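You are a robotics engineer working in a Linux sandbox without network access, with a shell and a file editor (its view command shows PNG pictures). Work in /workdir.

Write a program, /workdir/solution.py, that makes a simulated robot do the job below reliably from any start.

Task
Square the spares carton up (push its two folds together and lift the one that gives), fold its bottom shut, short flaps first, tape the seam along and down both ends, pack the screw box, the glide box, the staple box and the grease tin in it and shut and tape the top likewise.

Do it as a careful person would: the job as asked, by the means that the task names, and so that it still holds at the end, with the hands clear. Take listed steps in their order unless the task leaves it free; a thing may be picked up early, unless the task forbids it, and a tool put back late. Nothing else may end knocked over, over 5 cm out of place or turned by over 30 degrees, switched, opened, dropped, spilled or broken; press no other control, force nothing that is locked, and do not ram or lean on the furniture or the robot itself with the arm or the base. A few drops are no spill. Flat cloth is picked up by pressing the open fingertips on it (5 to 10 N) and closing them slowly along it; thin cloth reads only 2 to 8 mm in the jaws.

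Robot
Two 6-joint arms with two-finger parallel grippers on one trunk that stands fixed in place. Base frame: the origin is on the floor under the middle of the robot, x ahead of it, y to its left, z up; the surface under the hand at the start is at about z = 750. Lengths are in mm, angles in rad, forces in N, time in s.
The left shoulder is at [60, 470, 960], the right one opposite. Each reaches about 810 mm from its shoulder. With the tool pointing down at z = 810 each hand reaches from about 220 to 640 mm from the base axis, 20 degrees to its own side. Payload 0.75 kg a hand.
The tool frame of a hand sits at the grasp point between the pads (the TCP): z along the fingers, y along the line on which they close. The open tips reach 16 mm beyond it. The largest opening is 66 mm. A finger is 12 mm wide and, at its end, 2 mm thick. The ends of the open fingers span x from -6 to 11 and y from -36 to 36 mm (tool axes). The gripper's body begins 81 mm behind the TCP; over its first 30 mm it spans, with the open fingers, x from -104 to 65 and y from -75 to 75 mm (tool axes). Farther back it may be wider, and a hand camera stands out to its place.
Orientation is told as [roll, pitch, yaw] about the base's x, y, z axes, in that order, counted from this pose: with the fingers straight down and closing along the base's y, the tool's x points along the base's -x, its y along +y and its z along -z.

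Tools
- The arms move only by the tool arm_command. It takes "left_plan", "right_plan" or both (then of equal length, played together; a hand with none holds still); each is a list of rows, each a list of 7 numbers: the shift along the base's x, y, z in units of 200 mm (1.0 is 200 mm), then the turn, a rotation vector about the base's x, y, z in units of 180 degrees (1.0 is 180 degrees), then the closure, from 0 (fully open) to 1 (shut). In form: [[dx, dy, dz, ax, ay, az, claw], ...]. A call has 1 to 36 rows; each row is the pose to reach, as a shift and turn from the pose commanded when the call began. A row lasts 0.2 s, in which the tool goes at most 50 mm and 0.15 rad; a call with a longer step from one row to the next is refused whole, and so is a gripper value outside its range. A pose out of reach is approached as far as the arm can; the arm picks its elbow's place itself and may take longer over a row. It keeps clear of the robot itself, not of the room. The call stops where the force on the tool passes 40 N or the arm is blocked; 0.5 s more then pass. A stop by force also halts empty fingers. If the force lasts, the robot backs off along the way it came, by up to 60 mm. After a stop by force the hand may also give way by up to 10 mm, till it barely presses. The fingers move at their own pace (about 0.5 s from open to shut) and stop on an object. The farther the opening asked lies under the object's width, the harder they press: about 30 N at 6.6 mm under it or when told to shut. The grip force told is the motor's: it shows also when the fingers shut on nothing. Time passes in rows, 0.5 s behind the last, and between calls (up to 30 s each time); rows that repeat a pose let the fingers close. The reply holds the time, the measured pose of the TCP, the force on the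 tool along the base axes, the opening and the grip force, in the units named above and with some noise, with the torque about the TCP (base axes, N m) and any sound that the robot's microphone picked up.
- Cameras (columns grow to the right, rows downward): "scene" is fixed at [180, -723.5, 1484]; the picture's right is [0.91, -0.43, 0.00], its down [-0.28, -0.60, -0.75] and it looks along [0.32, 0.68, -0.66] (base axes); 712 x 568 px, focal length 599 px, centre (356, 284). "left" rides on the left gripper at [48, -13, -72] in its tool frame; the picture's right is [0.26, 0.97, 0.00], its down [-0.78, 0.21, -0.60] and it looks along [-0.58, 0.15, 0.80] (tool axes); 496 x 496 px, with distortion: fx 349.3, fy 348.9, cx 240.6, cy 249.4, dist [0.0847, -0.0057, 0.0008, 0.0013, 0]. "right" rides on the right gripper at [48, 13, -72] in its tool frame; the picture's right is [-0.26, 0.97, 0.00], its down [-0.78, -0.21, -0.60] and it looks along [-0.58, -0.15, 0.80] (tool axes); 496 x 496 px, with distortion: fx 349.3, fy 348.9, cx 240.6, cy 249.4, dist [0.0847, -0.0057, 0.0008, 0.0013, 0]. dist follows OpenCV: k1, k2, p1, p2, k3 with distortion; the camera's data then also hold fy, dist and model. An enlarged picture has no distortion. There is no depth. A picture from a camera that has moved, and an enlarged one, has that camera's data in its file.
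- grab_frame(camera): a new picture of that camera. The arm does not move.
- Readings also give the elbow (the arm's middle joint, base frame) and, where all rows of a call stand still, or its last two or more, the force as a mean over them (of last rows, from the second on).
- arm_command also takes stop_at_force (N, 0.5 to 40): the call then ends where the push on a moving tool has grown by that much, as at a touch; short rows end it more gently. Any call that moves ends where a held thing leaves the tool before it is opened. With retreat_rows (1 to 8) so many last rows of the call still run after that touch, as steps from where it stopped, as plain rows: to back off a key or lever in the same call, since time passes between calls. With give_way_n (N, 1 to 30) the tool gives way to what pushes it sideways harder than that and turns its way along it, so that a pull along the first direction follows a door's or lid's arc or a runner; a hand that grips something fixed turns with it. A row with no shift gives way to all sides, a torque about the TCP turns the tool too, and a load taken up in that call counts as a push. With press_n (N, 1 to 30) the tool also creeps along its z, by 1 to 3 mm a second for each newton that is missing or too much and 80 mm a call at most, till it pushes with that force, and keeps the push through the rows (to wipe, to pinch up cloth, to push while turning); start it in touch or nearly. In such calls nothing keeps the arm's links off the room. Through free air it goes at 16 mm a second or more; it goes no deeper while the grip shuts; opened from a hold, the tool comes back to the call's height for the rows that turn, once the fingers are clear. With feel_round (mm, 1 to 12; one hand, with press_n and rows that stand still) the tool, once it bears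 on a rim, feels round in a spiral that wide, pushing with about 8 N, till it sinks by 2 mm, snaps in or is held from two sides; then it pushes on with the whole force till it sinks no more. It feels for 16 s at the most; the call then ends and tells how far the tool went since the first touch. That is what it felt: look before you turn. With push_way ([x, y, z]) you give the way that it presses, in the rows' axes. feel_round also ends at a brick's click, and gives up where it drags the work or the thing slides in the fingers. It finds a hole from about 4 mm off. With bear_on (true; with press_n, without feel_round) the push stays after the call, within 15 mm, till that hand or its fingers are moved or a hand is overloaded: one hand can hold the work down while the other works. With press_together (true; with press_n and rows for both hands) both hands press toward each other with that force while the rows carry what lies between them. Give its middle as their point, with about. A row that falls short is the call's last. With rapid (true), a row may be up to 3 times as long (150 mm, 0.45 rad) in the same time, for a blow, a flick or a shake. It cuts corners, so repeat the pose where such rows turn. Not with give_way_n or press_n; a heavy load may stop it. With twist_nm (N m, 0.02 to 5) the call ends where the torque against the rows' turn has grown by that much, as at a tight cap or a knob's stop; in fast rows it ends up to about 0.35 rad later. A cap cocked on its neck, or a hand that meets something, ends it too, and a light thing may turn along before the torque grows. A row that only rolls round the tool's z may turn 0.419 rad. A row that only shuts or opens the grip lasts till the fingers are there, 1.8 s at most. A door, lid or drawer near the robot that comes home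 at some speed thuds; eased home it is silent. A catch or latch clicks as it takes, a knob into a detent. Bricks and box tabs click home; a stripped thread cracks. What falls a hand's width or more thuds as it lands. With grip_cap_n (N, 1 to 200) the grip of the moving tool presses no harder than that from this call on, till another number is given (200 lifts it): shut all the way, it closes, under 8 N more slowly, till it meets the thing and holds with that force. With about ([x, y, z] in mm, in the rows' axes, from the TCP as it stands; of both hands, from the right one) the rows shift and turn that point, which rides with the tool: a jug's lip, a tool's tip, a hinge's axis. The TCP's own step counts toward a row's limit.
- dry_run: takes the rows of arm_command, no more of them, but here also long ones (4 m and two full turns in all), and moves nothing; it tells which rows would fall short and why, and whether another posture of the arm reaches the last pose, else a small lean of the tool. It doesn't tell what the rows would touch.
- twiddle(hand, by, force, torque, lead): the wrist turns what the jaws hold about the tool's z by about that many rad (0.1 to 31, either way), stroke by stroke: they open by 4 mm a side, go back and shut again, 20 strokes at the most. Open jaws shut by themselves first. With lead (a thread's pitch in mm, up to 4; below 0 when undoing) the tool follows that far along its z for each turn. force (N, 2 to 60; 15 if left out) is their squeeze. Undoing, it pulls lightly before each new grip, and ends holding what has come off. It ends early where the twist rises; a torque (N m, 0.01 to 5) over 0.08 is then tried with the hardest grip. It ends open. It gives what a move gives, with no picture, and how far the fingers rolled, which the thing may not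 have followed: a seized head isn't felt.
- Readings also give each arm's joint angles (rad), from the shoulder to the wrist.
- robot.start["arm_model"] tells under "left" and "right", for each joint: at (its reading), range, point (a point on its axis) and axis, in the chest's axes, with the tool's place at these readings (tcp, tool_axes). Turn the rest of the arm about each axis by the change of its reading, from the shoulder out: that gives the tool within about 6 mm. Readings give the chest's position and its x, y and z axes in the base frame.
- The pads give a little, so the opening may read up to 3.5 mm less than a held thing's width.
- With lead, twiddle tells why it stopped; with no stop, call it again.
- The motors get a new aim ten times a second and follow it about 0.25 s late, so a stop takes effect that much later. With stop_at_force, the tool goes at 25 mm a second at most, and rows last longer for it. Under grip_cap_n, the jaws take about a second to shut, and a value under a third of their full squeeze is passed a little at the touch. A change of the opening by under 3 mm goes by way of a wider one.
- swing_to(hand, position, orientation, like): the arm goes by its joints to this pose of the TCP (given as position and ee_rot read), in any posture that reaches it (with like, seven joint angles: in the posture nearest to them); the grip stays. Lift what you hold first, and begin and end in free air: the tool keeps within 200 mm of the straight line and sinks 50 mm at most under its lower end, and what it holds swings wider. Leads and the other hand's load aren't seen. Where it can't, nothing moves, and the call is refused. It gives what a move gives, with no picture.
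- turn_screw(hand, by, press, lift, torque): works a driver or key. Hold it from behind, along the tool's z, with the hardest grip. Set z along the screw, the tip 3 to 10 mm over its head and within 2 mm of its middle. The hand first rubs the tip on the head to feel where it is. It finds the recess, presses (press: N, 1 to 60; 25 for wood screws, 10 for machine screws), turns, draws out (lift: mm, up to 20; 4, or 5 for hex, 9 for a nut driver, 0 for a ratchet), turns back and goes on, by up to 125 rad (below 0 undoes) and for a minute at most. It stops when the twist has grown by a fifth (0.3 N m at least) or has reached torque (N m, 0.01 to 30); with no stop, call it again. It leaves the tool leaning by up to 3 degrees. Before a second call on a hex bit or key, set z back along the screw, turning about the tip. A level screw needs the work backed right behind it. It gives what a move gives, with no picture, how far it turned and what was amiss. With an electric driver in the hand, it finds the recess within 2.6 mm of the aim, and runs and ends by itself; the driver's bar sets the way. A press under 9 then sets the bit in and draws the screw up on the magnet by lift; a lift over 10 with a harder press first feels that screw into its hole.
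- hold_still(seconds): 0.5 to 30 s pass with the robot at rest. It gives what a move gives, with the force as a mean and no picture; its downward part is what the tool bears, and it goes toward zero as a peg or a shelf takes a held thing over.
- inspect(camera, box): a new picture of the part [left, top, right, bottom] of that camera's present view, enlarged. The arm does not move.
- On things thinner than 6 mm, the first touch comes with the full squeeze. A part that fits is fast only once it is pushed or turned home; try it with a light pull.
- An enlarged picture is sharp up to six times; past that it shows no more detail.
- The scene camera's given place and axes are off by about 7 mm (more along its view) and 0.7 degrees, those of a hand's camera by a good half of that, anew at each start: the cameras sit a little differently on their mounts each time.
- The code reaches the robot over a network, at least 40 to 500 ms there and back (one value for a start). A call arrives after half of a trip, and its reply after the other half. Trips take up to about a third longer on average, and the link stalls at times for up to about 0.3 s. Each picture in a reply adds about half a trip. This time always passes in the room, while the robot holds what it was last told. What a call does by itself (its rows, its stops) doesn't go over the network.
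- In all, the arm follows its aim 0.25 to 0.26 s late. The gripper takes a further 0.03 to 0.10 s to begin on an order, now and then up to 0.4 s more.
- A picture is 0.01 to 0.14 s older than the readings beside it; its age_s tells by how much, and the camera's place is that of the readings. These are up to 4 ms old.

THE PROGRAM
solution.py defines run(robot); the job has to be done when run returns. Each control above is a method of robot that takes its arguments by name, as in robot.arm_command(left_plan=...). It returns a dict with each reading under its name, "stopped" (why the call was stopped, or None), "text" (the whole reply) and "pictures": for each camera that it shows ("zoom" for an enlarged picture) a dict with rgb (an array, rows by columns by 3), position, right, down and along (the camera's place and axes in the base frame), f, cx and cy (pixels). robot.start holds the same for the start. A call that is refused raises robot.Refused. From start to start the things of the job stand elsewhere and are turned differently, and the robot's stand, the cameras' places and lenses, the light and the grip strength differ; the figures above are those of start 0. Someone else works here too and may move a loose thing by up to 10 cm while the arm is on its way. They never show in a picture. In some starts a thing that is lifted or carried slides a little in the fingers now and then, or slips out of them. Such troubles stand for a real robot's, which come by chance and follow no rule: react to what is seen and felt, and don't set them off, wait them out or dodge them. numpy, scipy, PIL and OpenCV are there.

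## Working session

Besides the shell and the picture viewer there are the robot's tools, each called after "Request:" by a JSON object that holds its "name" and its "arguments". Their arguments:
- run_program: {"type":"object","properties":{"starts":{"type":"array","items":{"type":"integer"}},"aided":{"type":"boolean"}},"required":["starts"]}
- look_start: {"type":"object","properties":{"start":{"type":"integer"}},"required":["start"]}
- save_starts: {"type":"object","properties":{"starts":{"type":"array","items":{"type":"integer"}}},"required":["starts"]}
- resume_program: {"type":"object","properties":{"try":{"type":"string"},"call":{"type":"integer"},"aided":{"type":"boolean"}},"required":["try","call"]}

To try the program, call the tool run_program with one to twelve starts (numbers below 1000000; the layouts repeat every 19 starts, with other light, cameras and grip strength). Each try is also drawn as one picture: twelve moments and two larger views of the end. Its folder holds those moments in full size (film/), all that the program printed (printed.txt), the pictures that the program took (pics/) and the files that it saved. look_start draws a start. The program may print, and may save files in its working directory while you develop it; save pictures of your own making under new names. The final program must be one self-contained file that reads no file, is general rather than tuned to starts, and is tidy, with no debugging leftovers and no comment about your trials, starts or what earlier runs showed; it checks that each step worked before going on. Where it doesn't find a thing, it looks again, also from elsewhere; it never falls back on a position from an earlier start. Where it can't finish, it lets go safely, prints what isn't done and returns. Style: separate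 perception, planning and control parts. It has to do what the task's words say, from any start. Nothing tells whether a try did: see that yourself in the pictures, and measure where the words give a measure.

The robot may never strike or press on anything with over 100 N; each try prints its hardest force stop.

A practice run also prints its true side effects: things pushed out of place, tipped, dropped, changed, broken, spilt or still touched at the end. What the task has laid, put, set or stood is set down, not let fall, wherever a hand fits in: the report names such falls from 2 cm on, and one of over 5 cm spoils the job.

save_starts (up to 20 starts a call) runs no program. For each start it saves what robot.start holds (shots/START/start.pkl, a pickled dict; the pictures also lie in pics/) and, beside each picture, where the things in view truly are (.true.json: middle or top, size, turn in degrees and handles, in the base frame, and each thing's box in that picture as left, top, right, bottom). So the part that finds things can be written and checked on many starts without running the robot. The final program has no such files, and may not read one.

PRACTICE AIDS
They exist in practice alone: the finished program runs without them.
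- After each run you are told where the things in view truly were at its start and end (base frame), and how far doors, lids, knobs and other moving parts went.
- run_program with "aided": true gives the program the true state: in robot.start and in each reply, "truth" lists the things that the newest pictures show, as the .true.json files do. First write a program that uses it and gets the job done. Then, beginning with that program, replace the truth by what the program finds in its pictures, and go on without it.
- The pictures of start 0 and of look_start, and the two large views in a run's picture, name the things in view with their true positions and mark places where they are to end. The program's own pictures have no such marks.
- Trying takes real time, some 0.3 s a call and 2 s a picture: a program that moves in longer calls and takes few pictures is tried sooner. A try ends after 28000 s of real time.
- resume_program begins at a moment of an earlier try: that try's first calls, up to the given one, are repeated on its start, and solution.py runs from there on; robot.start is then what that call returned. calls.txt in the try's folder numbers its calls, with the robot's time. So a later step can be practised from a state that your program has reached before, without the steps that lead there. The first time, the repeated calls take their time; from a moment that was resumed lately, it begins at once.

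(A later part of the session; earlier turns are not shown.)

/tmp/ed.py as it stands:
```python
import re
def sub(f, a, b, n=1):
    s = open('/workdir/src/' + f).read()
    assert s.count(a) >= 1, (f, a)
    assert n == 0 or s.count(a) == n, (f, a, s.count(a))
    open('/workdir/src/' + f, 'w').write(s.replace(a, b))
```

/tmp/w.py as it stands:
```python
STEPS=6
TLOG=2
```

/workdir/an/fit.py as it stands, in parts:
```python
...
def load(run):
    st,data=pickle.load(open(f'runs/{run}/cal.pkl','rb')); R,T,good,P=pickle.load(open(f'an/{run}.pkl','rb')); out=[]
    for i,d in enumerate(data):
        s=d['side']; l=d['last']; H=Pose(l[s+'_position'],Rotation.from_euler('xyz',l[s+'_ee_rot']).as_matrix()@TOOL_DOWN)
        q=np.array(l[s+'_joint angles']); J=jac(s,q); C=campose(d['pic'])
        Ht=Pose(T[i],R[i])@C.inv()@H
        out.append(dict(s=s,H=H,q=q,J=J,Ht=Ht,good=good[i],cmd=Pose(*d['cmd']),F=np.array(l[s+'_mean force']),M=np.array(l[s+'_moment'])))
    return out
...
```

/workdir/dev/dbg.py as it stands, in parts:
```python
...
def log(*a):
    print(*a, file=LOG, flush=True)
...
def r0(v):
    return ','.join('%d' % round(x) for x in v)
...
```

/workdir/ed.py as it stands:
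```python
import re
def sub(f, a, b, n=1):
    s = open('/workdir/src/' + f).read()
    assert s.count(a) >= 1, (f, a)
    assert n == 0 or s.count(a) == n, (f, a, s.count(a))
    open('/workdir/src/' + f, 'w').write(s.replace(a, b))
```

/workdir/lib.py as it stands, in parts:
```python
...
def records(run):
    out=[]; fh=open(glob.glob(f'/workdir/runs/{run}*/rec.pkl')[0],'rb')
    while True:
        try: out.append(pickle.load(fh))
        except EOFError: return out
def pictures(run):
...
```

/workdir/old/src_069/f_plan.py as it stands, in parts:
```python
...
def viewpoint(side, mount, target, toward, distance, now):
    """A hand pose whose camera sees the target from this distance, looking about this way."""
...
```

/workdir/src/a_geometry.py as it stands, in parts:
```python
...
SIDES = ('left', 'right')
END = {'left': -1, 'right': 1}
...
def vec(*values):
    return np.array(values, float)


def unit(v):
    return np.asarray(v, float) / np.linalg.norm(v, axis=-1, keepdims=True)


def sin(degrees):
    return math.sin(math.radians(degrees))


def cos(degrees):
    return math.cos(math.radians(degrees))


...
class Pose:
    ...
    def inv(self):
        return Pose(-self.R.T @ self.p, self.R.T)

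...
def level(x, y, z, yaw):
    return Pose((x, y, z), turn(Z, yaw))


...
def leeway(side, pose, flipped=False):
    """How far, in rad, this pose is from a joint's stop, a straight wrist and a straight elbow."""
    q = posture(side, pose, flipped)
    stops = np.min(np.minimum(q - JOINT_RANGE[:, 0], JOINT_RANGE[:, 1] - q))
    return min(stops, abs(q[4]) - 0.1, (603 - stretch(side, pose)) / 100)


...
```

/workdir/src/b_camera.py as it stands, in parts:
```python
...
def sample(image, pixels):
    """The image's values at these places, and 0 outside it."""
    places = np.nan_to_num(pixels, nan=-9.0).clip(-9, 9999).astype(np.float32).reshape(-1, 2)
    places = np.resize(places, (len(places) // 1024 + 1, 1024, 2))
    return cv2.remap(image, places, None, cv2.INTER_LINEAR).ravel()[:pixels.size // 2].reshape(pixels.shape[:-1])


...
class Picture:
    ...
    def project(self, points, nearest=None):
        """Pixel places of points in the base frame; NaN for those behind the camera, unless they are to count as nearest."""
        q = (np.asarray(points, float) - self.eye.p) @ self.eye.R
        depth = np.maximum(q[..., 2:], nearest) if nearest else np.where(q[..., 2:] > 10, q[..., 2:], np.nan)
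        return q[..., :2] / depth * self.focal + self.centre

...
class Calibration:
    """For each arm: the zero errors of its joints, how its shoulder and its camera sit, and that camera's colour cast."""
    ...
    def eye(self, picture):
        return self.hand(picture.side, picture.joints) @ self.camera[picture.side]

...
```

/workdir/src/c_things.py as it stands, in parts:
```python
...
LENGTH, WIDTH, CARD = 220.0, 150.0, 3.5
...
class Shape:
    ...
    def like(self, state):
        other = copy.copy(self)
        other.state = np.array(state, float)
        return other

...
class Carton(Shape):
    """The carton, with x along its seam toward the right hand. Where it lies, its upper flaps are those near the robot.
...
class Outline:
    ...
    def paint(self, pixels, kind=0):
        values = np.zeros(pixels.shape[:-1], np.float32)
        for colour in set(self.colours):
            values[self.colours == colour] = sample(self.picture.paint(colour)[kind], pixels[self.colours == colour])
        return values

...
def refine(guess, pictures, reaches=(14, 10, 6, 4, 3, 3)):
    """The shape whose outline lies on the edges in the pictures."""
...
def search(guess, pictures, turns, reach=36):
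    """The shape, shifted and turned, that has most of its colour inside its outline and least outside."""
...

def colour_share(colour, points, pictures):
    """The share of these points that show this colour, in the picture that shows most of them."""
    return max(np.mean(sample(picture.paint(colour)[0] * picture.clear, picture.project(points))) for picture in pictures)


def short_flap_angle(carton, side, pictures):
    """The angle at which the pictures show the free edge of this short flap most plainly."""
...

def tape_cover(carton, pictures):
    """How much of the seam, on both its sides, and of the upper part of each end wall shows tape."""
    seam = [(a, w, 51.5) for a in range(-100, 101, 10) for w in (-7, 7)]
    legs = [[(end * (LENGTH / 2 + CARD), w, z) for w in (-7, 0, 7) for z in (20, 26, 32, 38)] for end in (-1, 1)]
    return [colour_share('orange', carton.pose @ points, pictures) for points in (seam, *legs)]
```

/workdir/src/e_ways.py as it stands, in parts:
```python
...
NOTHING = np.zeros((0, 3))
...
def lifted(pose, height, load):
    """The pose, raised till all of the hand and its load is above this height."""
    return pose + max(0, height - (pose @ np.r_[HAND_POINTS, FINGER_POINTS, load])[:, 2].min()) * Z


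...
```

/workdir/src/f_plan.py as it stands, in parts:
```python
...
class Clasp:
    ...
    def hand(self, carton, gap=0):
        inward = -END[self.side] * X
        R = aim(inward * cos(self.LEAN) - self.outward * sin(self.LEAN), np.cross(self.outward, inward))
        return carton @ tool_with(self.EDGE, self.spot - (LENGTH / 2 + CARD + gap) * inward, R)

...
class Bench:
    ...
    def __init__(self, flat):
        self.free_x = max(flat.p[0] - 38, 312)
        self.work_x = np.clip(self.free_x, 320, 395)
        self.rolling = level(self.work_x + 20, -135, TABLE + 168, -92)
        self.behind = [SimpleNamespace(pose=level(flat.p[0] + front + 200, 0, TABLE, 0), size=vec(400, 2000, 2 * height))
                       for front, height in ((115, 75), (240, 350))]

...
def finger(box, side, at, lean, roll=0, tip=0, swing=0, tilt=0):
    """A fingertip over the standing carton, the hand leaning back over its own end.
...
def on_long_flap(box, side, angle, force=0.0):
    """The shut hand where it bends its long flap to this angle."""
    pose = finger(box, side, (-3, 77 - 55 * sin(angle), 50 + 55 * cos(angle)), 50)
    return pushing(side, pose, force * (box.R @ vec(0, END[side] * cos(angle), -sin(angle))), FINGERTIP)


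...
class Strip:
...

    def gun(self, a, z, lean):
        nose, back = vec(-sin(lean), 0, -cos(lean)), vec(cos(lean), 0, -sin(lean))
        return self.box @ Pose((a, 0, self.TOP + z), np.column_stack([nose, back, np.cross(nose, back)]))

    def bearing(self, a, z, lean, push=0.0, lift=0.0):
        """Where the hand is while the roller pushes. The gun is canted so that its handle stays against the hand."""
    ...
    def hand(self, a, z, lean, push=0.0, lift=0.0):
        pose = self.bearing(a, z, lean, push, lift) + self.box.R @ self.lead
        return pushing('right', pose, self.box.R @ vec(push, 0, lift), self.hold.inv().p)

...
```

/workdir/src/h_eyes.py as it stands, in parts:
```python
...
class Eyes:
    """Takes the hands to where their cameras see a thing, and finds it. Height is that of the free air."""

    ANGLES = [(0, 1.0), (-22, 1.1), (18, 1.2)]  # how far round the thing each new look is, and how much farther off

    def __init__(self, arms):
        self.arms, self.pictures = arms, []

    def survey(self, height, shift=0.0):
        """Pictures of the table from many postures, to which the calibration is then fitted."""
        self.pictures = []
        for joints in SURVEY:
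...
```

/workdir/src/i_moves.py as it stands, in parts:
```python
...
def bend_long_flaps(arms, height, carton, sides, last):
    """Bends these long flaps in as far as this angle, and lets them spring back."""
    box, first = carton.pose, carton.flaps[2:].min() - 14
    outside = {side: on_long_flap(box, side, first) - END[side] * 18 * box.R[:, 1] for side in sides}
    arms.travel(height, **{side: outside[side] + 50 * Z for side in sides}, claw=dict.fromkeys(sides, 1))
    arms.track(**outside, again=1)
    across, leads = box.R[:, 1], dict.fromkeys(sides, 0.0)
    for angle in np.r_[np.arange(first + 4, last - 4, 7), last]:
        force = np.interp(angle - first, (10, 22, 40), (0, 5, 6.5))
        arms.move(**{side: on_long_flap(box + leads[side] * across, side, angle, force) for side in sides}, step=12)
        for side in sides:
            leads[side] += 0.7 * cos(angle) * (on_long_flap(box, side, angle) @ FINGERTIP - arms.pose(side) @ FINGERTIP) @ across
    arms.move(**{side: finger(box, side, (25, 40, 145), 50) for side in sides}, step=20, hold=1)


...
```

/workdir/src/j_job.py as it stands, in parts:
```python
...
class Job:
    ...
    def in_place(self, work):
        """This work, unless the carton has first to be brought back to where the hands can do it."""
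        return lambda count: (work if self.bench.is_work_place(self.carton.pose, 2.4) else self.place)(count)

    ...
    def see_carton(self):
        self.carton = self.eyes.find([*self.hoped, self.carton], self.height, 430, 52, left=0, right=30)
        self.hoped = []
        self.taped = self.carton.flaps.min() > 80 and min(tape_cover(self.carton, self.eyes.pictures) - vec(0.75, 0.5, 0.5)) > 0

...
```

View /workdir/view/a.png

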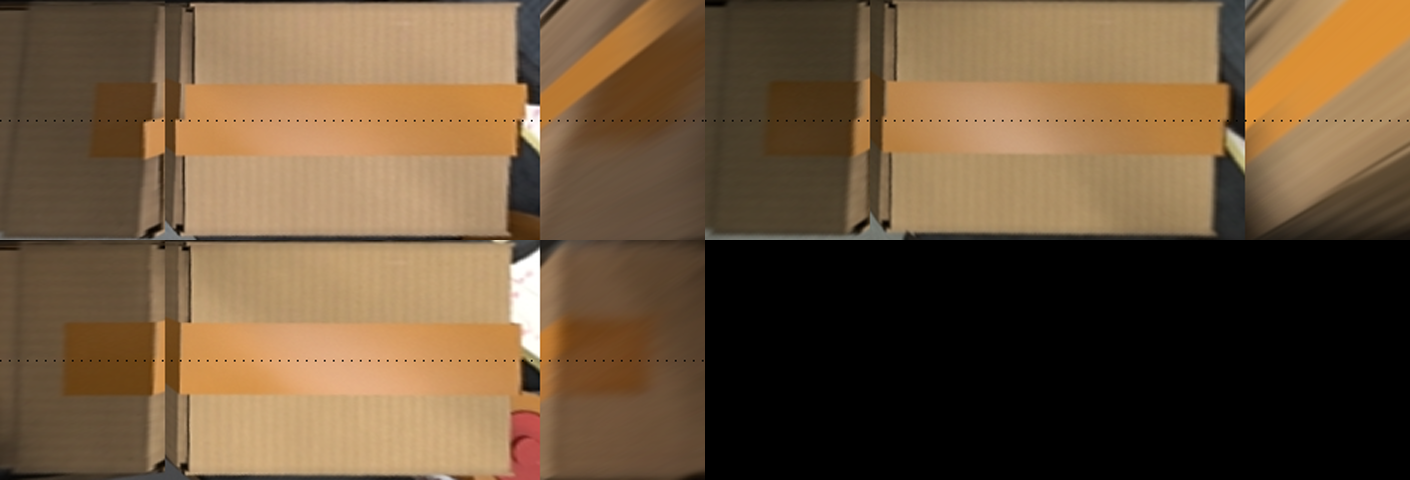

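```bash
cd /workdir && cat > /tmp/e.py <<'E'
from ed import sub
sub('f_plan.py','''    """The shut hand where it bends its long flap to this angle."""
    pose = finger(box, side, (-3, 77 - 55 * sin(angle), 50 + 55 * cos(angle)), 50)''','''    """The shut hand where it bends its long flap to this angle; it is swung outward, so that only its tip touches."""
    pose = finger(box, side, (-3, 77 - 57 * sin(angle), 50 + 57 * cos(angle)), 48, swing=-28)''')
sub('i_moves.py',"finger(box, side, (25, 40, 145), 50) for","finger(box, side, (25, 40, 145), 48, swing=-28) for")
sub('f_plan.py','''    def gun(self, a, z, lean):
        nose, back = vec(-sin(lean), 0, -cos(lean)), vec(cos(lean), 0, -sin(lean))
        return self.box @ Pose((a, 0, self.TOP + z),''','''    def gun(self, a, z, lean):
        """Aimed beyond the seam by as much as the loaded gun hangs toward the hand."""
        nose, back = vec(-sin(lean), 0, -cos(lean)), vec(cos(lean), 0, -sin(lean))
        beyond = np.interp(a, (-self.WALL, -100, 100, self.WALL), (12, 7, 7, 0))
        return self.box @ Pose((a, beyond, self.TOP + z),''')
sub('j_job.py',"self.carton.pose, 2.4)","self.carton.pose, 1.6)")
sub('j_job.py',"self.height, 430, 52, left=0, right=30)","self.height, 430, 52, left=0, right=50)")
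sub('c_things.py','''def colour_share(colour, points, pictures):
    """The share of these points that show this colour, in the picture that shows most of them."""
    return max(np.mean(sample(picture.paint(colour)[0] * picture.clear, picture.project(points))) for picture in pictures)


''','')
s=open('src/c_things.py').read()
s=s[:s.index('def tape_cover')]+'''def tape_cover(carton, pictures):
    """How much of the seam, on both its sides, and of the upper part of each end wall is less blue than the card beside it."""
    faces = [(Z, [(a, 0, 51.5) for a in range(-100, 101, 10)])]
    faces += [(end * X, [(end * (LENGTH / 2 + CARD), 0, z) for z in range(14, 39, 4)]) for end in (-1, 1)]
    cover = np.zeros(len(faces))
    for picture in pictures:
        rgb = cv2.GaussianBlur(picture.rgb.astype(np.float32), (0, 0), 1)
        blueness = np.where(picture.clear > 0, rgb[:, :, 2] / (rgb[:, :, 0] + 1), 0)
        for i, (outward, line) in enumerate(faces):
            if unit(carton.pose.inv() @ picture.eye.p - np.mean(line, 0)) @ outward > 0.12:
                tape, card = (sample(blueness, picture.project(carton.pose @ (line + w * np.array([[Y], [-Y]])))) for w in (7, 52))
                cover[i] = max(cover[i], np.mean((0 < tape) & (tape < 0.87 * card.mean(0))))
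    return cover


'''
open('src/c_things.py','w').write(s)
E
./py /tmp/e.py; cat > /tmp/e1.py <<'E'
from lib import *
import re
for run in ['078_start13','078_start0','078_start9','074_start3','074_start6','076_start13']:
    P=pictures(run); L=open(glob.glob(f'/workdir/runs/{run}*/log.txt')[0]).read().split('\n')
    for i,l in enumerate(L):
        if 'cover' in l:
            m=re.search(r"\[([-\d,]+)\] m=\S+ d=\S+ (\w)(\w).*c=(\d+)",L[i-1]); st=list(map(float,m[1].split(','))); c=Carton(0,0,0,False,m[3]=='c').like(st); k=int(m[4])
            Q=[q for q in P if k-4<q.call<=k][-2:]; c=refine(c,Q); print(run,k,l.strip(),tape_cover(c,Q).round(2), [round(unit(c.pose.inv() @ q.eye.p - vec(113,0,26))[0],2) for q in Q])
mount=P[0].eye
R=records('078_start0'); st=pickle.load(open('runs/078_start0/start.pkl','rb')); C=Calibration(st)
for x,y,z in ((320,-150,875),(395,-150,875),(395,-200,800),(440,-60,755),(330,0,755),(430,-280,755),(350,-150,830)):
    o=[]
    for ar,far in ((50,1),(28,1.1),(68,1.2)):
        v=lifted(viewpoint('right',C.camera['right'],vec(x,y,z),430*far,52,ar),1025,NOTHING); e=v@C.camera['right']
        o.append((round(leeway('right',v),2), round(unit(level(x,y,z,-50).inv()@e.p-vec(113,0,26))[0],2), r0(v.p) if 0 else np.round(v.p).tolist()))
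    print(x,y,z,o)
for x,y in ((320,-150),(395,-150),(395,-175),(395,-200),(417,-210)):
    b=level(x,y,875,-50); print(x,y,[[round(leeway(s,on_long_flap(b,s,a)-END[s]*o*b.R[:,1]+h*Z),2) for a,o,h in ((-14,18,50),(-14,18,0),(0,0,0),(45,0,0),(88,0,0))] for s in SIDES])
E
./py /tmp/e1.py
```

```text
078_start13 329 cover [1.0, 1.0, 1.0] [1. 1. 0.] [np.float64(-0.75), np.float64(0.06)]
078_start0 247 cover [1.0, 1.0, 1.0] [1. 1. 0.] [np.float64(-0.75), np.float64(-0.05)]
078_start9 268 cover [1.0, 1.0, 1.0] [1. 1. 1.] [np.float64(-0.75), np.float64(0.16)]
074_start3 258 cover [1.0, 0.8899999856948853, 1.0] [1.   0.71 0.  ] [np.float64(-0.64), np.float64(-0.17)]
074_start3 647 cover [1.0, 1.0, 1.0] [1. 1. 1.] [np.float64(-0.76), np.float64(0.25)]
074_start6 219 cover [1.0, 0.9200000166893005, 1.0] [0.98 0.57 0.  ] [np.float64(-0.77), np.float64(0.08)]
074_start6 562 cover [1.0, 1.0, 1.0] [1. 1. 0.] [np.float64(-0.72), np.float64(-0.03)]
076_start13 294 cover [0.4099999964237213, 0.0, 1.0] [0.43 0.   0.  ] [np.float64(-0.74), np.float64(0.05)]
076_start13 372 cover [0.47999998927116394, 0.0, 1.0] [0.5 0.  0. ] [np.float64(-0.75), np.float64(0.06)]
076_start13 450 cover [0.47999998927116394, 0.0, 1.0] [0.48 0.   0.  ] [np.float64(-0.75), np.float64(0.08)]
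320 -150 875 [(np.float64(0.26), np.float64(0.33), [361.0, -346.0, 1155.0]), (np.float64(0.23), np.float64(0.17), [280.0, -373.0, 1189.0]), (np.float64(-0.08), np.float64(0.45), [417.0, -375.0, 1192.0])]
395 -150 875 [(np.float64(0.24), np.float64(0.28), [411.0, -350.0, 1155.0]), (np.float64(0.27), np.float64(0.09), [327.0, -366.0, 1189.0]), (np.float64(-0.02), np.float64(0.41), [442.0, -389.0, 1174.0])]
395 -200 800 [(np.float64(0.51), np.float64(0.23), [395.0, -400.0, 1080.0]), (np.float64(0.49), np.float64(0.04), [309.0, -410.0, 1114.0]), (np.float64(0.03), np.float64(0.41), [472.0, -441.0, 1147.0])]
440 -60 755 [(np.float64(0.51), np.float64(0.29), [469.0, -258.0, 1046.0]), (np.float64(0.68), np.float64(0.13), [385.0, -280.0, 1069.0]), (np.float64(0.18), np.float64(0.42), [503.0, -301.0, 1072.0])]
330 0 755 [(np.float64(0.54), np.float64(0.37), [402.0, -187.0, 1046.0]), (np.float64(0.69), np.float64(0.25), [326.0, -227.0, 1069.0]), (np.float64(0.18), np.float64(0.48), [454.0, -215.0, 1078.0])]
430 -280 755 [(np.float64(0.62), np.float64(0.12), [389.0, -476.0, 1046.0]), (np.float64(0.62), np.float64(-0.08), [303.0, -468.0, 1069.0]), (np.float64(0.25), np.float64(0.33), [456.0, -532.0, 1102.0])]
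350 -150 830 [(np.float64(0.41), np.float64(0.31), [381.0, -348.0, 1110.0]), (np.float64(0.4), np.float64(0.14), [298.0, -371.0, 1144.0]), (np.float64(-0.01), np.float64(0.44), [448.0, -379.0, 1163.0])]
320 -150 [[np.float64(0.53), np.float64(0.58), np.float64(0.56), np.float64(0.49), np.float64(0.4)], [np.float64(0.86), np.float64(0.74), np.float64(0.84), np.float64(0.92), np.float64(0.85)]]
395 -150 [[np.float64(0.07), np.float64(0.23), np.float64(0.24), np.float64(0.28), np.float64(0.36)], [np.float64(0.92), np.float64(0.96), np.float64(1.04), np.float64(1.02), np.float64(0.96)]]
395 -175 [[np.float64(-0.1), np.float64(0.06), np.float64(0.06), np.float64(0.09), np.float64(0.16)], [np.float64(0.86), np.float64(0.94), np.float64(0.99), np.float64(1.04), np.float64(0.99)]]
395 -200 [[np.float64(-0.15), np.float64(-0.0), np.float64(0.0), np.float64(0.0), np.float64(0.0)], [np.float64(0.8), np.float64(0.91), np.float64(0.94), np.float64(0.99), np.float64(1.02)]]
417 -210 [[np.float64(-0.15), np.float64(-0.0), np.float64(0.0), np.float64(-0.0), np.float64(0.0)], [np.float64(0.76), np.float64(0.88), np.float64(0.9), np.float64(0.95), np.float64(0.97)]]
```

```bash
cd /workdir && cat > /tmp/e.py <<'E'
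from ed import sub
sub('f_plan.py',"np.clip(self.free_x, 320, 395)","np.clip(self.free_x, 320, 382)")
sub('h_eyes.py',"(18, 1.2)]","(10, 1.2)]")
E
./py /tmp/e.py; printf 'TLOG=0\n' > /tmp/w.py; ./b.sh dev/spy.py /tmp/w.py && echo built
```

```text
built
```

Request:
{"name": "run_program", "arguments": {"starts": [18,13,9], "aided": true}}

```text
start 18: the program ran to its end; ended at 1169 s after 569 calls; force stops 0; side effects: none; picture: runs/079_start18/film.png
truly, at the start (base frame, mm): spares carton middle [404.0, -136.0, 752.0], turned -107.0 degrees; screw box middle [449.0, 282.0, 771.0], turned 109.0 degrees; spares carton inside top [363.0, -124.0, 828.0], turned -107.0 degrees; glide box middle [321.0, 334.0, 781.0], turned 109.0 degrees; staple box middle [417.0, 368.0, 768.0], turned 109.0 degrees; grease tin middle [351.0, 247.0, 774.0], turned 109.0 degrees; spares carton left bottom flap middle [336.0, -78.0, 758.0], turned to 0.0 degrees (shut 90.0, open 0.0); spares carton front bottom flap middle [321.0, -110.0, 752.0], turned to 0.0 degrees (shut 90.0, open 0.0); spares carton left wall middle [414.0, -103.0, 758.0], turned to 2.0 degrees (shut 90.0, open 0.0); picking tray middle [385.0, 308.0, 757.0], turned 109.0 degrees; spares carton left top flap middle [493.0, -128.0, 758.0], turned to 0.0 degrees (shut 90.0, open 0.0); spares carton front top flap middle [486.0, -162.0, 752.0], turned to 0.0 degrees (shut 90.0, open 0.0); spares carton back bottom flap middle [276.0, -253.0, 761.0], turned to 0.0 degrees (shut 90.0, open 0.0); spares carton back wall middle [359.0, -279.0, 761.0], turned to 178.0 degrees (shut 90.0, open 0.0); screw middle [586.0, 24.0, 821.0], turned -90.0 degrees; spares carton right bottom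 flap middle [269.0, -288.0, 754.0], turned to -0.0 degrees (shut 90.0, open 0.0)
truly, at the end (base frame, mm): spares carton middle [365.0, -136.0, 800.0], turned -56.0 degrees; screw box middle [310.0, -182.0, 773.0], turned 34.0 degrees; staple box middle [267.0, -124.0, 826.0], turned 34.0 degrees; grease tin middle [305.0, -181.0, 810.0], turned 99.0 degrees; spares carton front top flap middle [363.0, -137.0, 886.0], turned to 3.4 degrees (shut 90.0, open 0.0); spares carton back top flap middle [263.0, -209.0, 875.0], turned to 46.0 degrees (shut 90.0, open 0.0); spares carton right top flap middle [343.0, -242.0, 844.0], turned to 90.1 degrees (shut 90.0, open 0.0)
truly, parts that move: spares carton left bottom flap turns from 90 (shut) to 0 (open) degrees: 0 at the start, 0 to 157.5 on the way, 89.7 at the end; spares carton front bottom flap turns from 90 (shut) to 0 (open) degrees: 0 at the start, 0 to 90.4 on the way, 90 at the end; spares carton left wall turns from 90 (shut) to 0 (open) degrees: 2 at the start, 2 to 135 on the way, 88.6 at the end; spares carton left top flap turns from 90 (shut) to 0 (open) degrees: 0 at the start, -5.1 to 92.1 on the way, 85.3 at the end; spares carton front top flap turns from 90 (shut) to 0 (open) degrees: 0 at the start, -44.4 to 24.7 on the way, 3.4 at the end; spares carton back bottom flap turns from 90 (shut) to 0 (open) degrees: 0 at the start, 0 to 90.4 on the way, 90 at the end; spares carton back wall turns from 90 (shut) to 0 (open) degrees: 178 at the start, 45 to 178 on the way, 91.4 at the end; spares carton right bottom flap turns from 90 (shut) to 0 (open) degrees: -0 at the start, -0 to 162.7 on the way, 89.7 at the end
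Trouble on try 1 to tape the top: left hand out of reach, approached as far as the arm can
Trouble on try 2 to tape the top: left hand out of reach, approached as far as the arm can
Trouble on try 3 to tape the top: left hand out of reach, approached as far as the arm can
Not done: tape the top

start 13: the program ran to its end; ended at 1212 s after 585 calls; force stops 0; side effects: none; picture: runs/079_start13/film.png
truly, at the start (base frame, mm): spares carton middle [434.0, -67.0, 752.0], turned -83.0 degrees; screw box middle [504.0, 346.0, 771.0], turned 114.0 degrees; spares carton inside top [392.0, -72.0, 828.0], turned -83.0 degrees; glide box middle [372.0, 388.0, 781.0], turned 114.0 degrees; staple box middle [465.0, 429.0, 768.0], turned 114.0 degrees; grease tin middle [409.0, 304.0, 774.0], turned 114.0 degrees; spares carton left bottom flap middle [348.0, -43.0, 758.0], turned to 0.0 degrees (shut 90.0, open 0.0); spares carton front bottom flap middle [348.0, -78.0, 752.0], turned to 0.0 degrees (shut 90.0, open 0.0); spares carton left wall middle [429.0, -32.0, 758.0], turned to 2.0 degrees (shut 90.0, open 0.0); spares carton left top flap middle [511.0, -22.0, 758.0], turned to 0.0 degrees (shut 90.0, open 0.0); spares carton front top flap middle [520.0, -56.0, 752.0], turned to 0.0 degrees (shut 90.0, open 0.0); spares carton back bottom flap middle [367.0, -227.0, 761.0], turned to 0.0 degrees (shut 90.0, open 0.0); spares carton back wall middle [453.0, -216.0, 761.0], turned to 178.0 degrees (shut 90.0, open 0.0); spares carton back top flap middle [538.0, -205.0, 761.0], turned to 0.0 degrees (shut 90.0, open 0.0); picking tray middle [438.0, 367.0, 757.0], turned 114.0 degrees; screw middle [636.0, 74.0, 821.0], turned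 -90.0 degrees
truly, at the end (base frame, mm): spares carton middle [438.0, -132.0, 800.0], turned -57.0 degrees; spares carton front top flap middle [406.0, -153.0, 848.0], turned to 90.3 degrees (shut 90.0, open 0.0); spares carton back top flap middle [339.0, -192.0, 848.0], turned to 90.1 degrees (shut 90.0, open 0.0)
truly, parts that move: spares carton left bottom flap turns from 90 (shut) to 0 (open) degrees: 0 at the start, 0 to 157.7 on the way, 89.7 at the end; spares carton front bottom flap turns from 90 (shut) to 0 (open) degrees: 0 at the start, -0.3 to 90.3 on the way, 90 at the end; spares carton left wall turns from 90 (shut) to 0 (open) degrees: 2 at the start, 2 to 135 on the way, 91.2 at the end; spares carton left top flap turns from 90 (shut) to 0 (open) degrees: 0 at the start, -3.1 to 92.1 on the way, 90 at the end; spares carton front top flap turns from 90 (shut) to 0 (open) degrees: 0 at the start, -41.2 to 90.3 on the way, 90.3 at the end; spares carton back bottom flap turns from 90 (shut) to 0 (open) degrees: 0 at the start, -0.7 to 90.3 on the way, 90 at the end; spares carton back wall turns from 90 (shut) to 0 (open) degrees: 178 at the start, 45 to 178 on the way, 88.8 at the end; spares carton back top flap turns from 90 (shut) to 0 (open) degrees: 0 at the start, -41.3 to 90.4 on the way, 90.1 at the end
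Trouble on try 1 to pack the grease tin: stopped in row 4 (left hand): the held thing left the tool; the commanded pose is now the measured one
The carton is packed, shut and taped.

start 9: the program ran to its end; ended at 1105 s after 596 calls; force stops 0; side effects: none; picture: runs/079_start9/film.png
truly, at the start (base frame, mm): spares carton middle [329.0, 0.0, 752.0], turned -90.0 degrees; screw box middle [355.0, 338.0, 771.0], turned 88.0 degrees; spares carton inside top [287.0, 0.0, 828.0], turned -90.0 degrees; glide box middle [253.0, 434.0, 781.0], turned 88.0 degrees; staple box middle [355.0, 430.0, 768.0], turned 88.0 degrees; grease tin middle [251.0, 342.0, 774.0], turned 88.0 degrees; spares carton left wall middle [329.0, 35.0, 758.0], turned to 2.0 degrees (shut 90.0, open 0.0); spares carton left top flap middle [412.0, 35.0, 758.0], turned to 0.0 degrees (shut 90.0, open 0.0); spares carton front top flap middle [416.0, 0.0, 752.0], turned to 0.0 degrees (shut 90.0, open 0.0); spares carton left bottom flap middle [247.0, 35.0, 758.0], turned to 0.0 degrees (shut 90.0, open 0.0); spares carton front bottom flap middle [243.0, 0.0, 752.0], turned to 0.0 degrees (shut 90.0, open 0.0); spares carton back wall middle [330.0, -150.0, 761.0], turned to 178.0 degrees (shut 90.0, open 0.0); spares carton back top flap middle [416.0, -150.0, 761.0], turned to 0.0 degrees (shut 90.0, open 0.0); spares carton back bottom flap middle [243.0, -150.0, 761.0], turned to 0.0 degrees (shut 90.0, open 0.0); carton leaflet middle [670.0, -110.0, 963.0], turned -90.0 degrees; picking tray middle [304.0, 386.0, 757.0], turned 88.0 degrees
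truly, at the end (base frame, mm): spares carton middle [374.0, -122.0, 800.0], turned -56.0 degrees; spares carton front top flap middle [343.0, -144.0, 848.0], turned to 90.3 degrees (shut 90.0, open 0.0); carton leaflet middle [670.0, -110.0, 963.0], turned -90.0 degrees
truly, parts that move: spares carton left wall turns from 90 (shut) to 0 (open) degrees: 2 at the start, 2 to 135 on the way, 89.6 at the end; spares carton left top flap turns from 90 (shut) to 0 (open) degrees: 0 at the start, -4.6 to 92.1 on the way, 90 at the end; spares carton front top flap turns from 90 (shut) to 0 (open) degrees: 0 at the start, -37.7 to 90.3 on the way, 90.3 at the end; spares carton left bottom flap turns from 90 (shut) to 0 (open) degrees: 0 at the start, 0 to 159.1 on the way, 89.7 at the end; spares carton front bottom flap turns from 90 (shut) to 0 (open) degrees: 0 at the start, 0 to 90.3 on the way, 90 at the end; spares carton back wall turns from 90 (shut) to 0 (open) degrees: 178 at the start, 45 to 178 on the way, 90.4 at the end; spares carton back top flap turns from 90 (shut) to 0 (open) degrees: 0 at the start, -40 to 90.3 on the way, 90.1 at the end; spares carton back bottom flap turns from 90 (shut) to 0 (open) degrees: 0 at the start, 0 to 90.3 on the way, 90 at the end
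Trouble on try 1 to tape the bottom: the tape gun does not sit in the hand as it should
The carton is packed, shut and taped.
```

```bash
cd /workdir; for s in 18; do echo "=== $s"; sed -n '/== fold the bottom/,$p' runs/079_start$s/log.txt | grep -v 'rip\|done  \|conf' | cut -c1-200 ; done; for s in 13 9; do echo "=== $s"; sed -n '/== fold the bottom/,$p' runs/079_start$s/log.txt | grep -v 'rip\|done  \|conf\|see [gs]' | cut -c1-150 ; done
```

```text
=== 18
== fold the bottom shut 0 t=248 c=98
      ! stopped 265.4 stopped in row 1 (left hand): the held thing left the tool; the commanded pose is now the measured one
    see carton [366,-154,747,-46,86,90,90,0,0] m=0.84 d=0.4 So | true 362,-154,874 yaw -45 lbf101 lw87 rbf102 t=280 c=117
    short left 102
    short right 104
    see carton [372,-152,748,-48,88,88,88,48,46] m=0.90 d=0.4 So | true 370,-152,874 yaw -48 lbf89 fbf47 lw89 bbf49 rbf92 t=310 c=140
== tape the bottom 0 t=310 c=140
    see tape gun [444,-521,751,0] m=0.85 d=0.8 | true 444,-518,779 yaw 0.0 t=316 c=142
    hold [-200.1, 33.8, -14.5] [3.5, 0.3, 0.6] t=358 c=157
    see carton [372,-151,749,-48,89,88,88,48,46] m=0.94 d=0.5 So | true 370,-152,874 yaw -48 lbf89 fbf47 lw89 bbf49 rbf92 t=361 c=159
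      ~ 418.6 heard: snap
    see carton [372,-152,749,-48,88,90,90,90,90] m=0.83 d=0.4 So | true 368,-152,874 yaw -48 lbf91 fbf90 lw89 bbf90 rbf92 t=462 c=202
    cover [1.0, 1.0, 1.0]
== lay it on its side 0 t=462 c=202
    see carton [374,-140,750,-87,91,0,-4,0,0] m=0.85 d=0.4 Lc | true 370,-140,828 yaw -87 lbf90 fbf90 lw89 bbf90 rbf90 t=517 c=222
== stand it upright 0 t=517 c=222
    see carton [371,-138,748,-88,91,-3,-3,0,0] m=0.82 d=0.4 Sc | true 368,-138,800 yaw -88 lbf90 fbf90 lw89 bbf90 rbf90 t=570 c=241
== place it for packing 0 t=570 c=241
    see carton [374,-158,747,-51,91,-5,-5,-1,1] m=0.84 d=0.4 Sc | true 371,-156,800 yaw -51 lbf90 fbf90 lw89 bbf90 rbf90 t=592 c=251
== open its flaps wide 0 t=592 c=251
    see carton [370,-163,747,-54,91,-6,-4,-21,-17] m=0.83 d=0.4 Sc | true 367,-160,800 yaw -53 lbf90 fbf90 lw89 ftf-20 bbf90 rbf90 btf-17 t=609 c=260
== pack the glide box 0 t=609 c=260
    see glide box [330,334,752,18] m=0.75 d=0.8 | true 321,334,781 yaw 199 t=614 c=262
    set_down done -1.2  t=640 c=277
    see glide box [122,-4,833,-90] m=0.79 d=0.8 | true 117,-4,860 yaw 91 t=651 c=282
    set_down done 1.2  t=674 c=298
    see carton [370,-162,747,-54,91,-5,-5,-20,-16] m=0.84 d=0.4 Sc | true 367,-160,800 yaw -53 lbf90 fbf90 lw89 ftf-20 bbf90 rbf90 btf-17 t=685 c=305
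== pack the screw box 0 t=685 c=305
    see screw box [458,281,752,18] m=0.76 d=0.9 | true 449,282,771 yaw 199 t=690 c=307
    set_down done -0.8  t=716 c=322
    see screw box [124,0,833,-90] m=0.79 d=0.8 | true 120,1,850 yaw 90 t=727 c=327
    set_down done -1.5  t=752 c=343
    see carton [370,-162,747,-54,91,-6,-5,-21,-17] m=0.82 d=0.4 Sc | true 367,-160,800 yaw -53 lbf90 fbf90 lw89 ftf-20 bbf90 rbf90 btf-17 t=762 c=350
== pack the staple box 0 t=762 c=350
    see staple box [428,367,752,18] m=0.81 d=1.0 | true 417,368,768 yaw 199 t=768 c=352
    set_down done -3.8  t=795 c=367
    see staple box [122,-3,833,-90] m=0.79 d=0.9 | true 118,-3,847 yaw 91 t=805 c=372
    set_down done -1.4  t=830 c=388
    see carton [370,-162,747,-54,91,-6,-4,-20,-17] m=0.83 d=0.4 Sc | true 367,-160,800 yaw -53 lbf90 fbf90 lw89 ftf-20 bbf90 rbf90 btf-17 t=840 c=395
== pack the grease tin 0 t=840 c=395
    see grease tin [360,247,752,1] m=0.77 d=1.0 | true 351,247,774 yaw 109 t=844 c=397
    set_down done -3.4  t=867 c=411
    see grease tin [125,-2,831,-89] m=0.93 d=0.8 | true 120,-3,853 yaw 64 t=878 c=416
    set_down done -2.3  t=903 c=432
    see carton [370,-162,747,-54,91,-6,-5,-21,-17] m=0.83 d=0.4 Sc | true 367,-160,800 yaw -53 lbf90 fbf90 lw89 ftf-20 bbf90 rbf90 btf-17 t=912 c=439
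== fold the top shut 0 t=912 c=439
    see carton [371,-163,748,-54,91,90,90,-22,-17] m=0.85 d=0.6 Sc | true 367,-160,800 yaw -53 lbf90 fbf90 lw89 ltf92 ftf-20 bbf90 rbf90 btf-17 rtf90 t=938 c=454
    short right 90
    see carton [305,-181,748,-57,91,72,88,47,45] m=0.60 d=0.4 Sc | true 302,-180,800 yaw -56 lbf90 fbf90 lw89 ltf85 ftf3 bbf90 rbf90 btf46 rtf90 t=997 c=500
    see carton [305,-181,748,-57,91,74,88,47,44] m=0.65 d=0.3 Sc | true 302,-180,800 yaw -56 lbf90 fbf90 lw89 ltf85 ftf3 bbf90 rbf90 btf46 rtf90 t=1003 c=503
== tape the top 0 t=1003 c=503
      !  left hand out of reach, approached as far as the arm can row 1 (row 1: the arm would meet the robot's body; short by 4.0 mm and 0.0 rad)
   TROUBLE Trouble('left hand out of reach, approached as far as the arm can') t=1025 c=508 @ move:1129 < together:1134 < carry:1304 < place:1608 < <lambda>:1501
     t=1025 | l p=220,-46,833 e=0,0,0 a=0.0 F=-3,6,4 o=66.1 | r p=388,-316,832 e=0,0,0 a=0.0 F=2,-1,3 o=65.9
    see carton [305,-181,748,-57,91,73,88,47,45] m=0.59 d=0.4 Sc | true 302,-180,800 yaw -56 lbf90 fbf90 lw89 ltf85 ftf3 bbf90 rbf90 btf46 rtf90 t=1055 c=523
    see carton [305,-181,748,-57,91,79,88,47,45] m=0.64 d=0.3 Sc | true 302,-180,800 yaw -56 lbf90 fbf90 lw89 ltf85 ftf3 bbf90 rbf90 btf46 rtf90 t=1060 c=526
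== tape the top 1 t=1060 c=526
      !  left hand out of reach, approached as far as the arm can row 1 (row 1: the arm would meet the robot's body; short by 4.0 mm and 0.0 rad)
   TROUBLE Trouble('left hand out of reach, approached as far as the arm can') t=1082 c=531 @ move:1129 < together:1134 < carry:1304 < place:1608 < <lambda>:1501
     t=1082 | l p=219,-45,834 e=0,0,0 a=0.0 F=-3,7,6 o=66.1 | r p=388,-316,832 e=0,0,0 a=0.0 F=0,-1,3 o=65.9
    see carton [305,-181,748,-57,91,79,88,47,45] m=0.58 d=0.4 Sc | true 302,-180,800 yaw -56 lbf90 fbf90 lw89 ltf85 ftf3 bbf90 rbf90 btf46 rtf90 t=1112 c=546
    see carton [305,-181,748,-57,91,80,88,46,45] m=0.64 d=0.3 Sc | true 302,-180,800 yaw -56 lbf90 fbf90 lw89 ltf85 ftf3 bbf90 rbf90 btf46 rtf90 t=1118 c=549
== tape the top 2 t=1118 c=549
      !  left hand out of reach, approached as far as the arm can row 1 (row 1: the arm would meet the robot's body; short by 7.0 mm and 0.0 rad)
   TROUBLE Trouble('left hand out of reach, approached as far as the arm can') t=1140 c=554 @ move:1129 < together:1134 < carry:1304 < place:1608 < <lambda>:1501
     t=1140 | l p=217,-43,833 e=0,0,0 a=0.0 F=-3,8,6 o=66.1 | r p=390,-315,831 e=0,0,0 a=0.0 F=2,-1,3 o=65.9
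END t=1169 c=569
=== 13
== fold the bottom shut 0 t=250 c=98
      ! stopped 266.4 stopped in row 1 (left hand): the held thing left the tool; the commanded pose is now the measured one
    see carton [378,-159,747,-50,87,90,90,-1,-1] m=0.86 d=0.5 So | true 380,-160,874 yaw -50 lbf101 lw87 rbf102 t=281 c=117
    short left 100
    short right 102
    see carton [379,-159,747,-53,91,88,88,49,46] m=0.90 d=0.4 So | true 382,-160,874 yaw -53 lbf89 fbf47 lw91 bbf49 rbf90 t=312 c=140
== tape the bottom 0 t=312 c=140
    see tape gun [494,-470,750,0] m=0.84 d=0.9 | true 496,-470,779 yaw 0.0 t=317 c=142
    hold [-201.3, 35.1, -10.5] [3.6, -1.6, 0.6] t=359 c=157
    see carton [378,-158,749,-53,91,88,88,48,45] m=0.84 d=0.5 So | true 382,-160,874 yaw -53 lbf89 fbf47 lw91 bbf49 rbf90 t=362 c=159
      ~ 419.5 heard: snap
    see carton [379,-159,748,-53,91,90,90,90,90] m=0.85 d=0.4 So | true 382,-160,874 yaw -53 lbf90 fbf90 lw91 bbf90 rbf90 t=463 c=202
    cover [1.0, 1.0, 1.0]
== lay it on its side 0 t=463 c=202
    see carton [388,-139,749,-89,89,0,-3,1,-2] m=0.87 d=0.4 Lc | true 390,-140,828 yaw -89 lbf90 fbf90 lw91 bbf90 rbf90 t=519 c=222
== stand it upright 0 t=519 c=222
    see carton [384,-141,749,-87,89,-1,-1,1,1] m=0.81 d=0.4 Sc | true 387,-142,800 yaw -87 lbf90 fbf90 lw91 bbf90 rbf90 t=572 c=241
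== place it for packing 0 t=572 c=241
    see carton [388,-158,747,-50,88,-4,-5,0,1] m=0.85 d=0.4 Sc | true 391,-159,800 yaw -50 lbf90 fbf90 lw91 bbf90 rbf90 t=594 c=251
== open its flaps wide 0 t=594 c=251
    see carton [388,-161,747,-51,88,-4,-5,-19,-18] m=0.81 d=0.4 Sc | true 392,-161,800 yaw -51 lbf90 fbf90 lw91 ftf-18 bbf90 btf-18 rbf90 t=612 c=260
== pack the glide box 0 t=612 c=260
    set_down done -2.3  t=645 c=277
    set_down done -2.7  t=682 c=298
    see carton [389,-161,747,-51,88,-4,-5,-19,-18] m=0.80 d=0.4 Sc | true 392,-161,800 yaw -51 lbf90 fbf90 lw91 ftf-18 bbf90 btf-18 rbf90 t=692 c=305
== pack the screw box 0 t=692 c=305
    set_down done -3.0  t=725 c=322
    set_down done -1.0  t=762 c=343
    see carton [388,-160,747,-51,88,-4,-5,-19,-18] m=0.79 d=0.4 Sc | true 392,-161,800 yaw -51 lbf90 fbf90 lw91 ftf-18 bbf90 btf-18 rbf90 t=771 c=350
== pack the staple box 0 t=771 c=350
    set_down done 4.0  t=805 c=366
    set_down done -2.3  t=840 c=387
    see carton [388,-161,747,-51,88,-4,-5,-19,-18] m=0.80 d=0.4 Sc | true 392,-161,800 yaw -51 lbf90 fbf90 lw91 ftf-18 bbf90 btf-18 rbf90 t=851 c=394
== pack the grease tin 0 t=851 c=394
      ! stopped 867.4 stopped in row 4 (left hand): the held thing left the tool; the commanded pose is now the measured one
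   TROUBLE Slip('stopped in row 4 (left hand): the held thing left the tool; the commanded pose is now the measured one') t=867 c=403 @ move:1129 < go
     t=867 | l p=406,306,861 e=0,0,0 a=0.0 F=0,1,0 o=0.1 | r p=404,-362,1078 e=0,0,0 a=0.0 F=4,1,1 o=65.5
    see carton [389,-160,747,-51,88,-4,-5,-19,-18] m=0.79 d=0.4 Sc | true 392,-161,800 yaw -51 lbf90 fbf90 lw91 ftf-18 bbf90 btf-18 rbf90 t=887 c=414
== pack the grease tin 1 t=887 c=414
    set_down done -2.2  t=918 c=431
    set_down done -4.3  t=954 c=452
    see carton [389,-161,747,-51,88,-4,-5,-19,-18] m=0.80 d=0.4 Sc | true 392,-161,800 yaw -51 lbf90 fbf90 lw91 ftf-18 bbf90 btf-18 rbf90 t=962 c=459
== fold the top shut 0 t=962 c=459
    see carton [388,-161,748,-51,89,90,90,-20,-18] m=0.86 d=0.6 Sc | true 390,-161,800 yaw -52 lbf90 fbf90 lw91 ltf92 ftf-18 bbf90 btf-18 rbf90 rtf90 
    short right 90
    see carton [370,-172,748,-57,88,73,88,42,45] m=0.83 d=0.3 Sc | true 372,-173,800 yaw -57 lbf90 fbf90 lw91 ltf88 ftf43 bbf90 btf48 rbf90 rtf90 t=10
== tape the top 0 t=1048 c=520
    see tape gun [496,-461,749,4] m=0.84 d=1.0 | true 497,-462,781 yaw 4.0 t=1054 c=522
    hold [-202.2, 33.8, -12.1] [4.1, 0.3, -1.0] t=1093 c=537
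    see carton [369,-170,750,-57,89,80,88,40,46] m=0.85 d=0.4 Sc | true 372,-173,800 yaw -57 lbf90 fbf90 lw91 ltf88 ftf43 bbf90 btf48 rbf90 rtf90 t=10
      ~ 1155.4 heard: snap
    see carton [369,-172,749,-57,88,90,90,90,90] m=0.78 d=0.4 Sc | true 372,-172,800 yaw -57 lbf90 fbf90 lw91 ltf90 ftf90 bbf90 btf90 rbf90 rtf90 t=12
    cover [1.0, 1.0, 1.0]
END t=1211 c=585
=== 9
== fold the bottom shut 0 t=226 c=98
      ! stopped 240.2 stopped in row 1 (left hand): the held thing left the tool; the commanded pose is now the measured one
    see carton [317,-161,748,-46,87,90,90,-1,1] m=0.86 d=0.4 So | true 314,-160,874 yaw -46 lw87 lbf101 rbf101 t=253 c=117
    short left 100
    short right 102
    see carton [321,-161,748,-46,90,88,88,47,46] m=0.88 d=0.4 So | true 318,-160,874 yaw -46 lw90 lbf88 fbf46 bbf48 rbf89 t=278 c=140
== tape the bottom 0 t=278 c=140
    see tape gun [400,-421,751,0] m=0.85 d=0.9 | true 396,-420,779 yaw 0.0 t=283 c=142
   TROUBLE Trouble('the tape gun does not sit in the hand as it should') t=321 c=157 @ hold_on_gun:1239 < tape:1637 < <lambda>:1501
     t=321 | l p=208,-10,1254 e=1,2,6 a=0.9 F=2,-12,8 o=65.9 | r p=370,-189,1232 e=1,-1,-2 a=0.9 F=2,1,-6 o=21.9
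    see carton [321,-161,748,-46,90,88,88,47,46] m=0.87 d=0.4 So | true 318,-160,874 yaw -46 lw90 lbf88 fbf46 bbf48 rbf89 t=360 c=175
== tape the bottom 1 t=360 c=175
    see tape gun [401,-424,750,-1] m=0.84 d=0.9 | true 395,-424,779 yaw -2.0 t=364 c=177
    hold [-201.1, 31.6, -11.6] [-0.7, -0.8, 0.3] t=402 c=192
    see carton [321,-161,748,-46,90,88,88,44,45] m=0.86 d=0.6 So | true 318,-160,874 yaw -46 lw90 lbf88 fbf46 bbf48 rbf89 t=405 c=194
      ~ 457.0 heard: snap
    see carton [320,-161,749,-46,90,90,90,90,90] m=0.83 d=0.3 So | true 316,-160,874 yaw -46 lw90 lbf90 fbf90 bbf90 rbf90 t=489 c=235
    cover [1.0, 1.0, 1.0]
== lay it on its side 0 t=489 c=235
    see carton [325,-142,750,-88,90,0,-2,0,2] m=0.84 d=0.4 Lc | true 321,-142,828 yaw -88 lw90 lbf90 fbf90 bbf90 rbf90 t=541 c=255
== stand it upright 0 t=541 c=255
    see carton [321,-140,749,-88,91,-2,-2,1,0] m=0.84 d=0.4 Sc | true 318,-140,800 yaw -88 lw90 lbf90 fbf90 bbf90 rbf90 t=590 c=274
== place it for packing 0 t=590 c=274
    see carton [326,-157,748,-50,90,-5,-4,1,-1] m=0.85 d=0.4 Sc | true 322,-156,800 yaw -50 lw90 lbf90 fbf90 bbf90 rbf90 t=610 c=284
== open its flaps wide 0 t=610 c=284
    see carton [325,-159,748,-52,90,-5,-5,-17,-17] m=0.86 d=0.4 Sc | true 322,-158,800 yaw -52 lw90 ftf-16 lbf90 fbf90 btf-17 bbf90 rbf90 t=625 c=293
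== pack the glide box 0 t=625 c=293
    set_down done -0.5  t=653 c=310
    set_down done -1.3  t=683 c=331
    see carton [326,-159,748,-52,90,-5,-5,-17,-17] m=0.86 d=0.4 Sc | true 322,-158,800 yaw -52 lw90 ftf-16 lbf90 fbf90 btf-17 bbf90 rbf90 t=691 c=338
== pack the screw box 0 t=691 c=338
    set_down done -1.5  t=718 c=355
    set_down done -1.9  t=750 c=376
    see carton [326,-159,748,-52,90,-5,-5,-17,-17] m=0.84 d=0.4 Sc | true 322,-158,800 yaw -52 lw90 ftf-16 lbf90 fbf90 btf-17 bbf90 rbf90 t=758 c=383
== pack the staple box 0 t=758 c=383
    set_down done -1.4  t=785 c=399
    set_down done -0.8  t=815 c=420
    see carton [326,-159,747,-52,90,-5,-5,-17,-17] m=0.85 d=0.4 Sc | true 322,-158,800 yaw -52 lw90 ftf-16 lbf90 fbf90 btf-17 bbf90 rbf90 t=824 c=427
== pack the grease tin 0 t=824 c=427
    set_down done -0.5  t=853 c=446
    set_down done -3.6  t=885 c=467
    see carton [325,-159,747,-52,90,-5,-5,-17,-17] m=0.84 d=0.4 Sc | true 322,-158,800 yaw -52 lw90 ftf-16 lbf90 fbf90 btf-17 bbf90 rbf90 t=893 c=474
== fold the top shut 0 t=893 c=474
    see carton [325,-159,749,-52,90,90,90,-16,-17] m=0.87 d=0.6 Sc | true 322,-158,800 yaw -52 lw90 ltf92 ftf-16 lbf90 fbf90 btf-17 bbf90 rtf88 rbf90 
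    short right 88
    see carton [315,-167,749,-56,90,77,88,43,45] m=0.84 d=0.3 Sc | true 311,-166,800 yaw -56 lw90 ltf87 ftf44 lbf90 fbf90 btf47 bbf90 rtf88 rbf90 t=96
== tape the top 0 t=964 c=532
    see tape gun [403,-428,750,-3] m=0.85 d=0.9 | true 397,-426,779 yaw -3.0 t=969 c=534
    hold [-202.7, 32.2, -10.7] [-0.8, -0.9, 1.6] t=1006 c=549
    see carton [314,-165,750,-56,91,78,88,44,45] m=0.82 d=0.4 Sc | true 311,-166,800 yaw -56 lw90 ltf87 ftf44 lbf90 fbf90 btf47 bbf90 rtf88 rbf90 t=10
    see carton [314,-166,750,-56,90,90,90,90,90] m=0.75 d=0.3 Sc | true 311,-166,800 yaw -56 lw90 ltf90 ftf90 lbf90 fbf90 btf90 bbf90 rtf90 rbf90 t=10
    cover [1.0, 1.0, 1.0]
END t=1105 c=596
```

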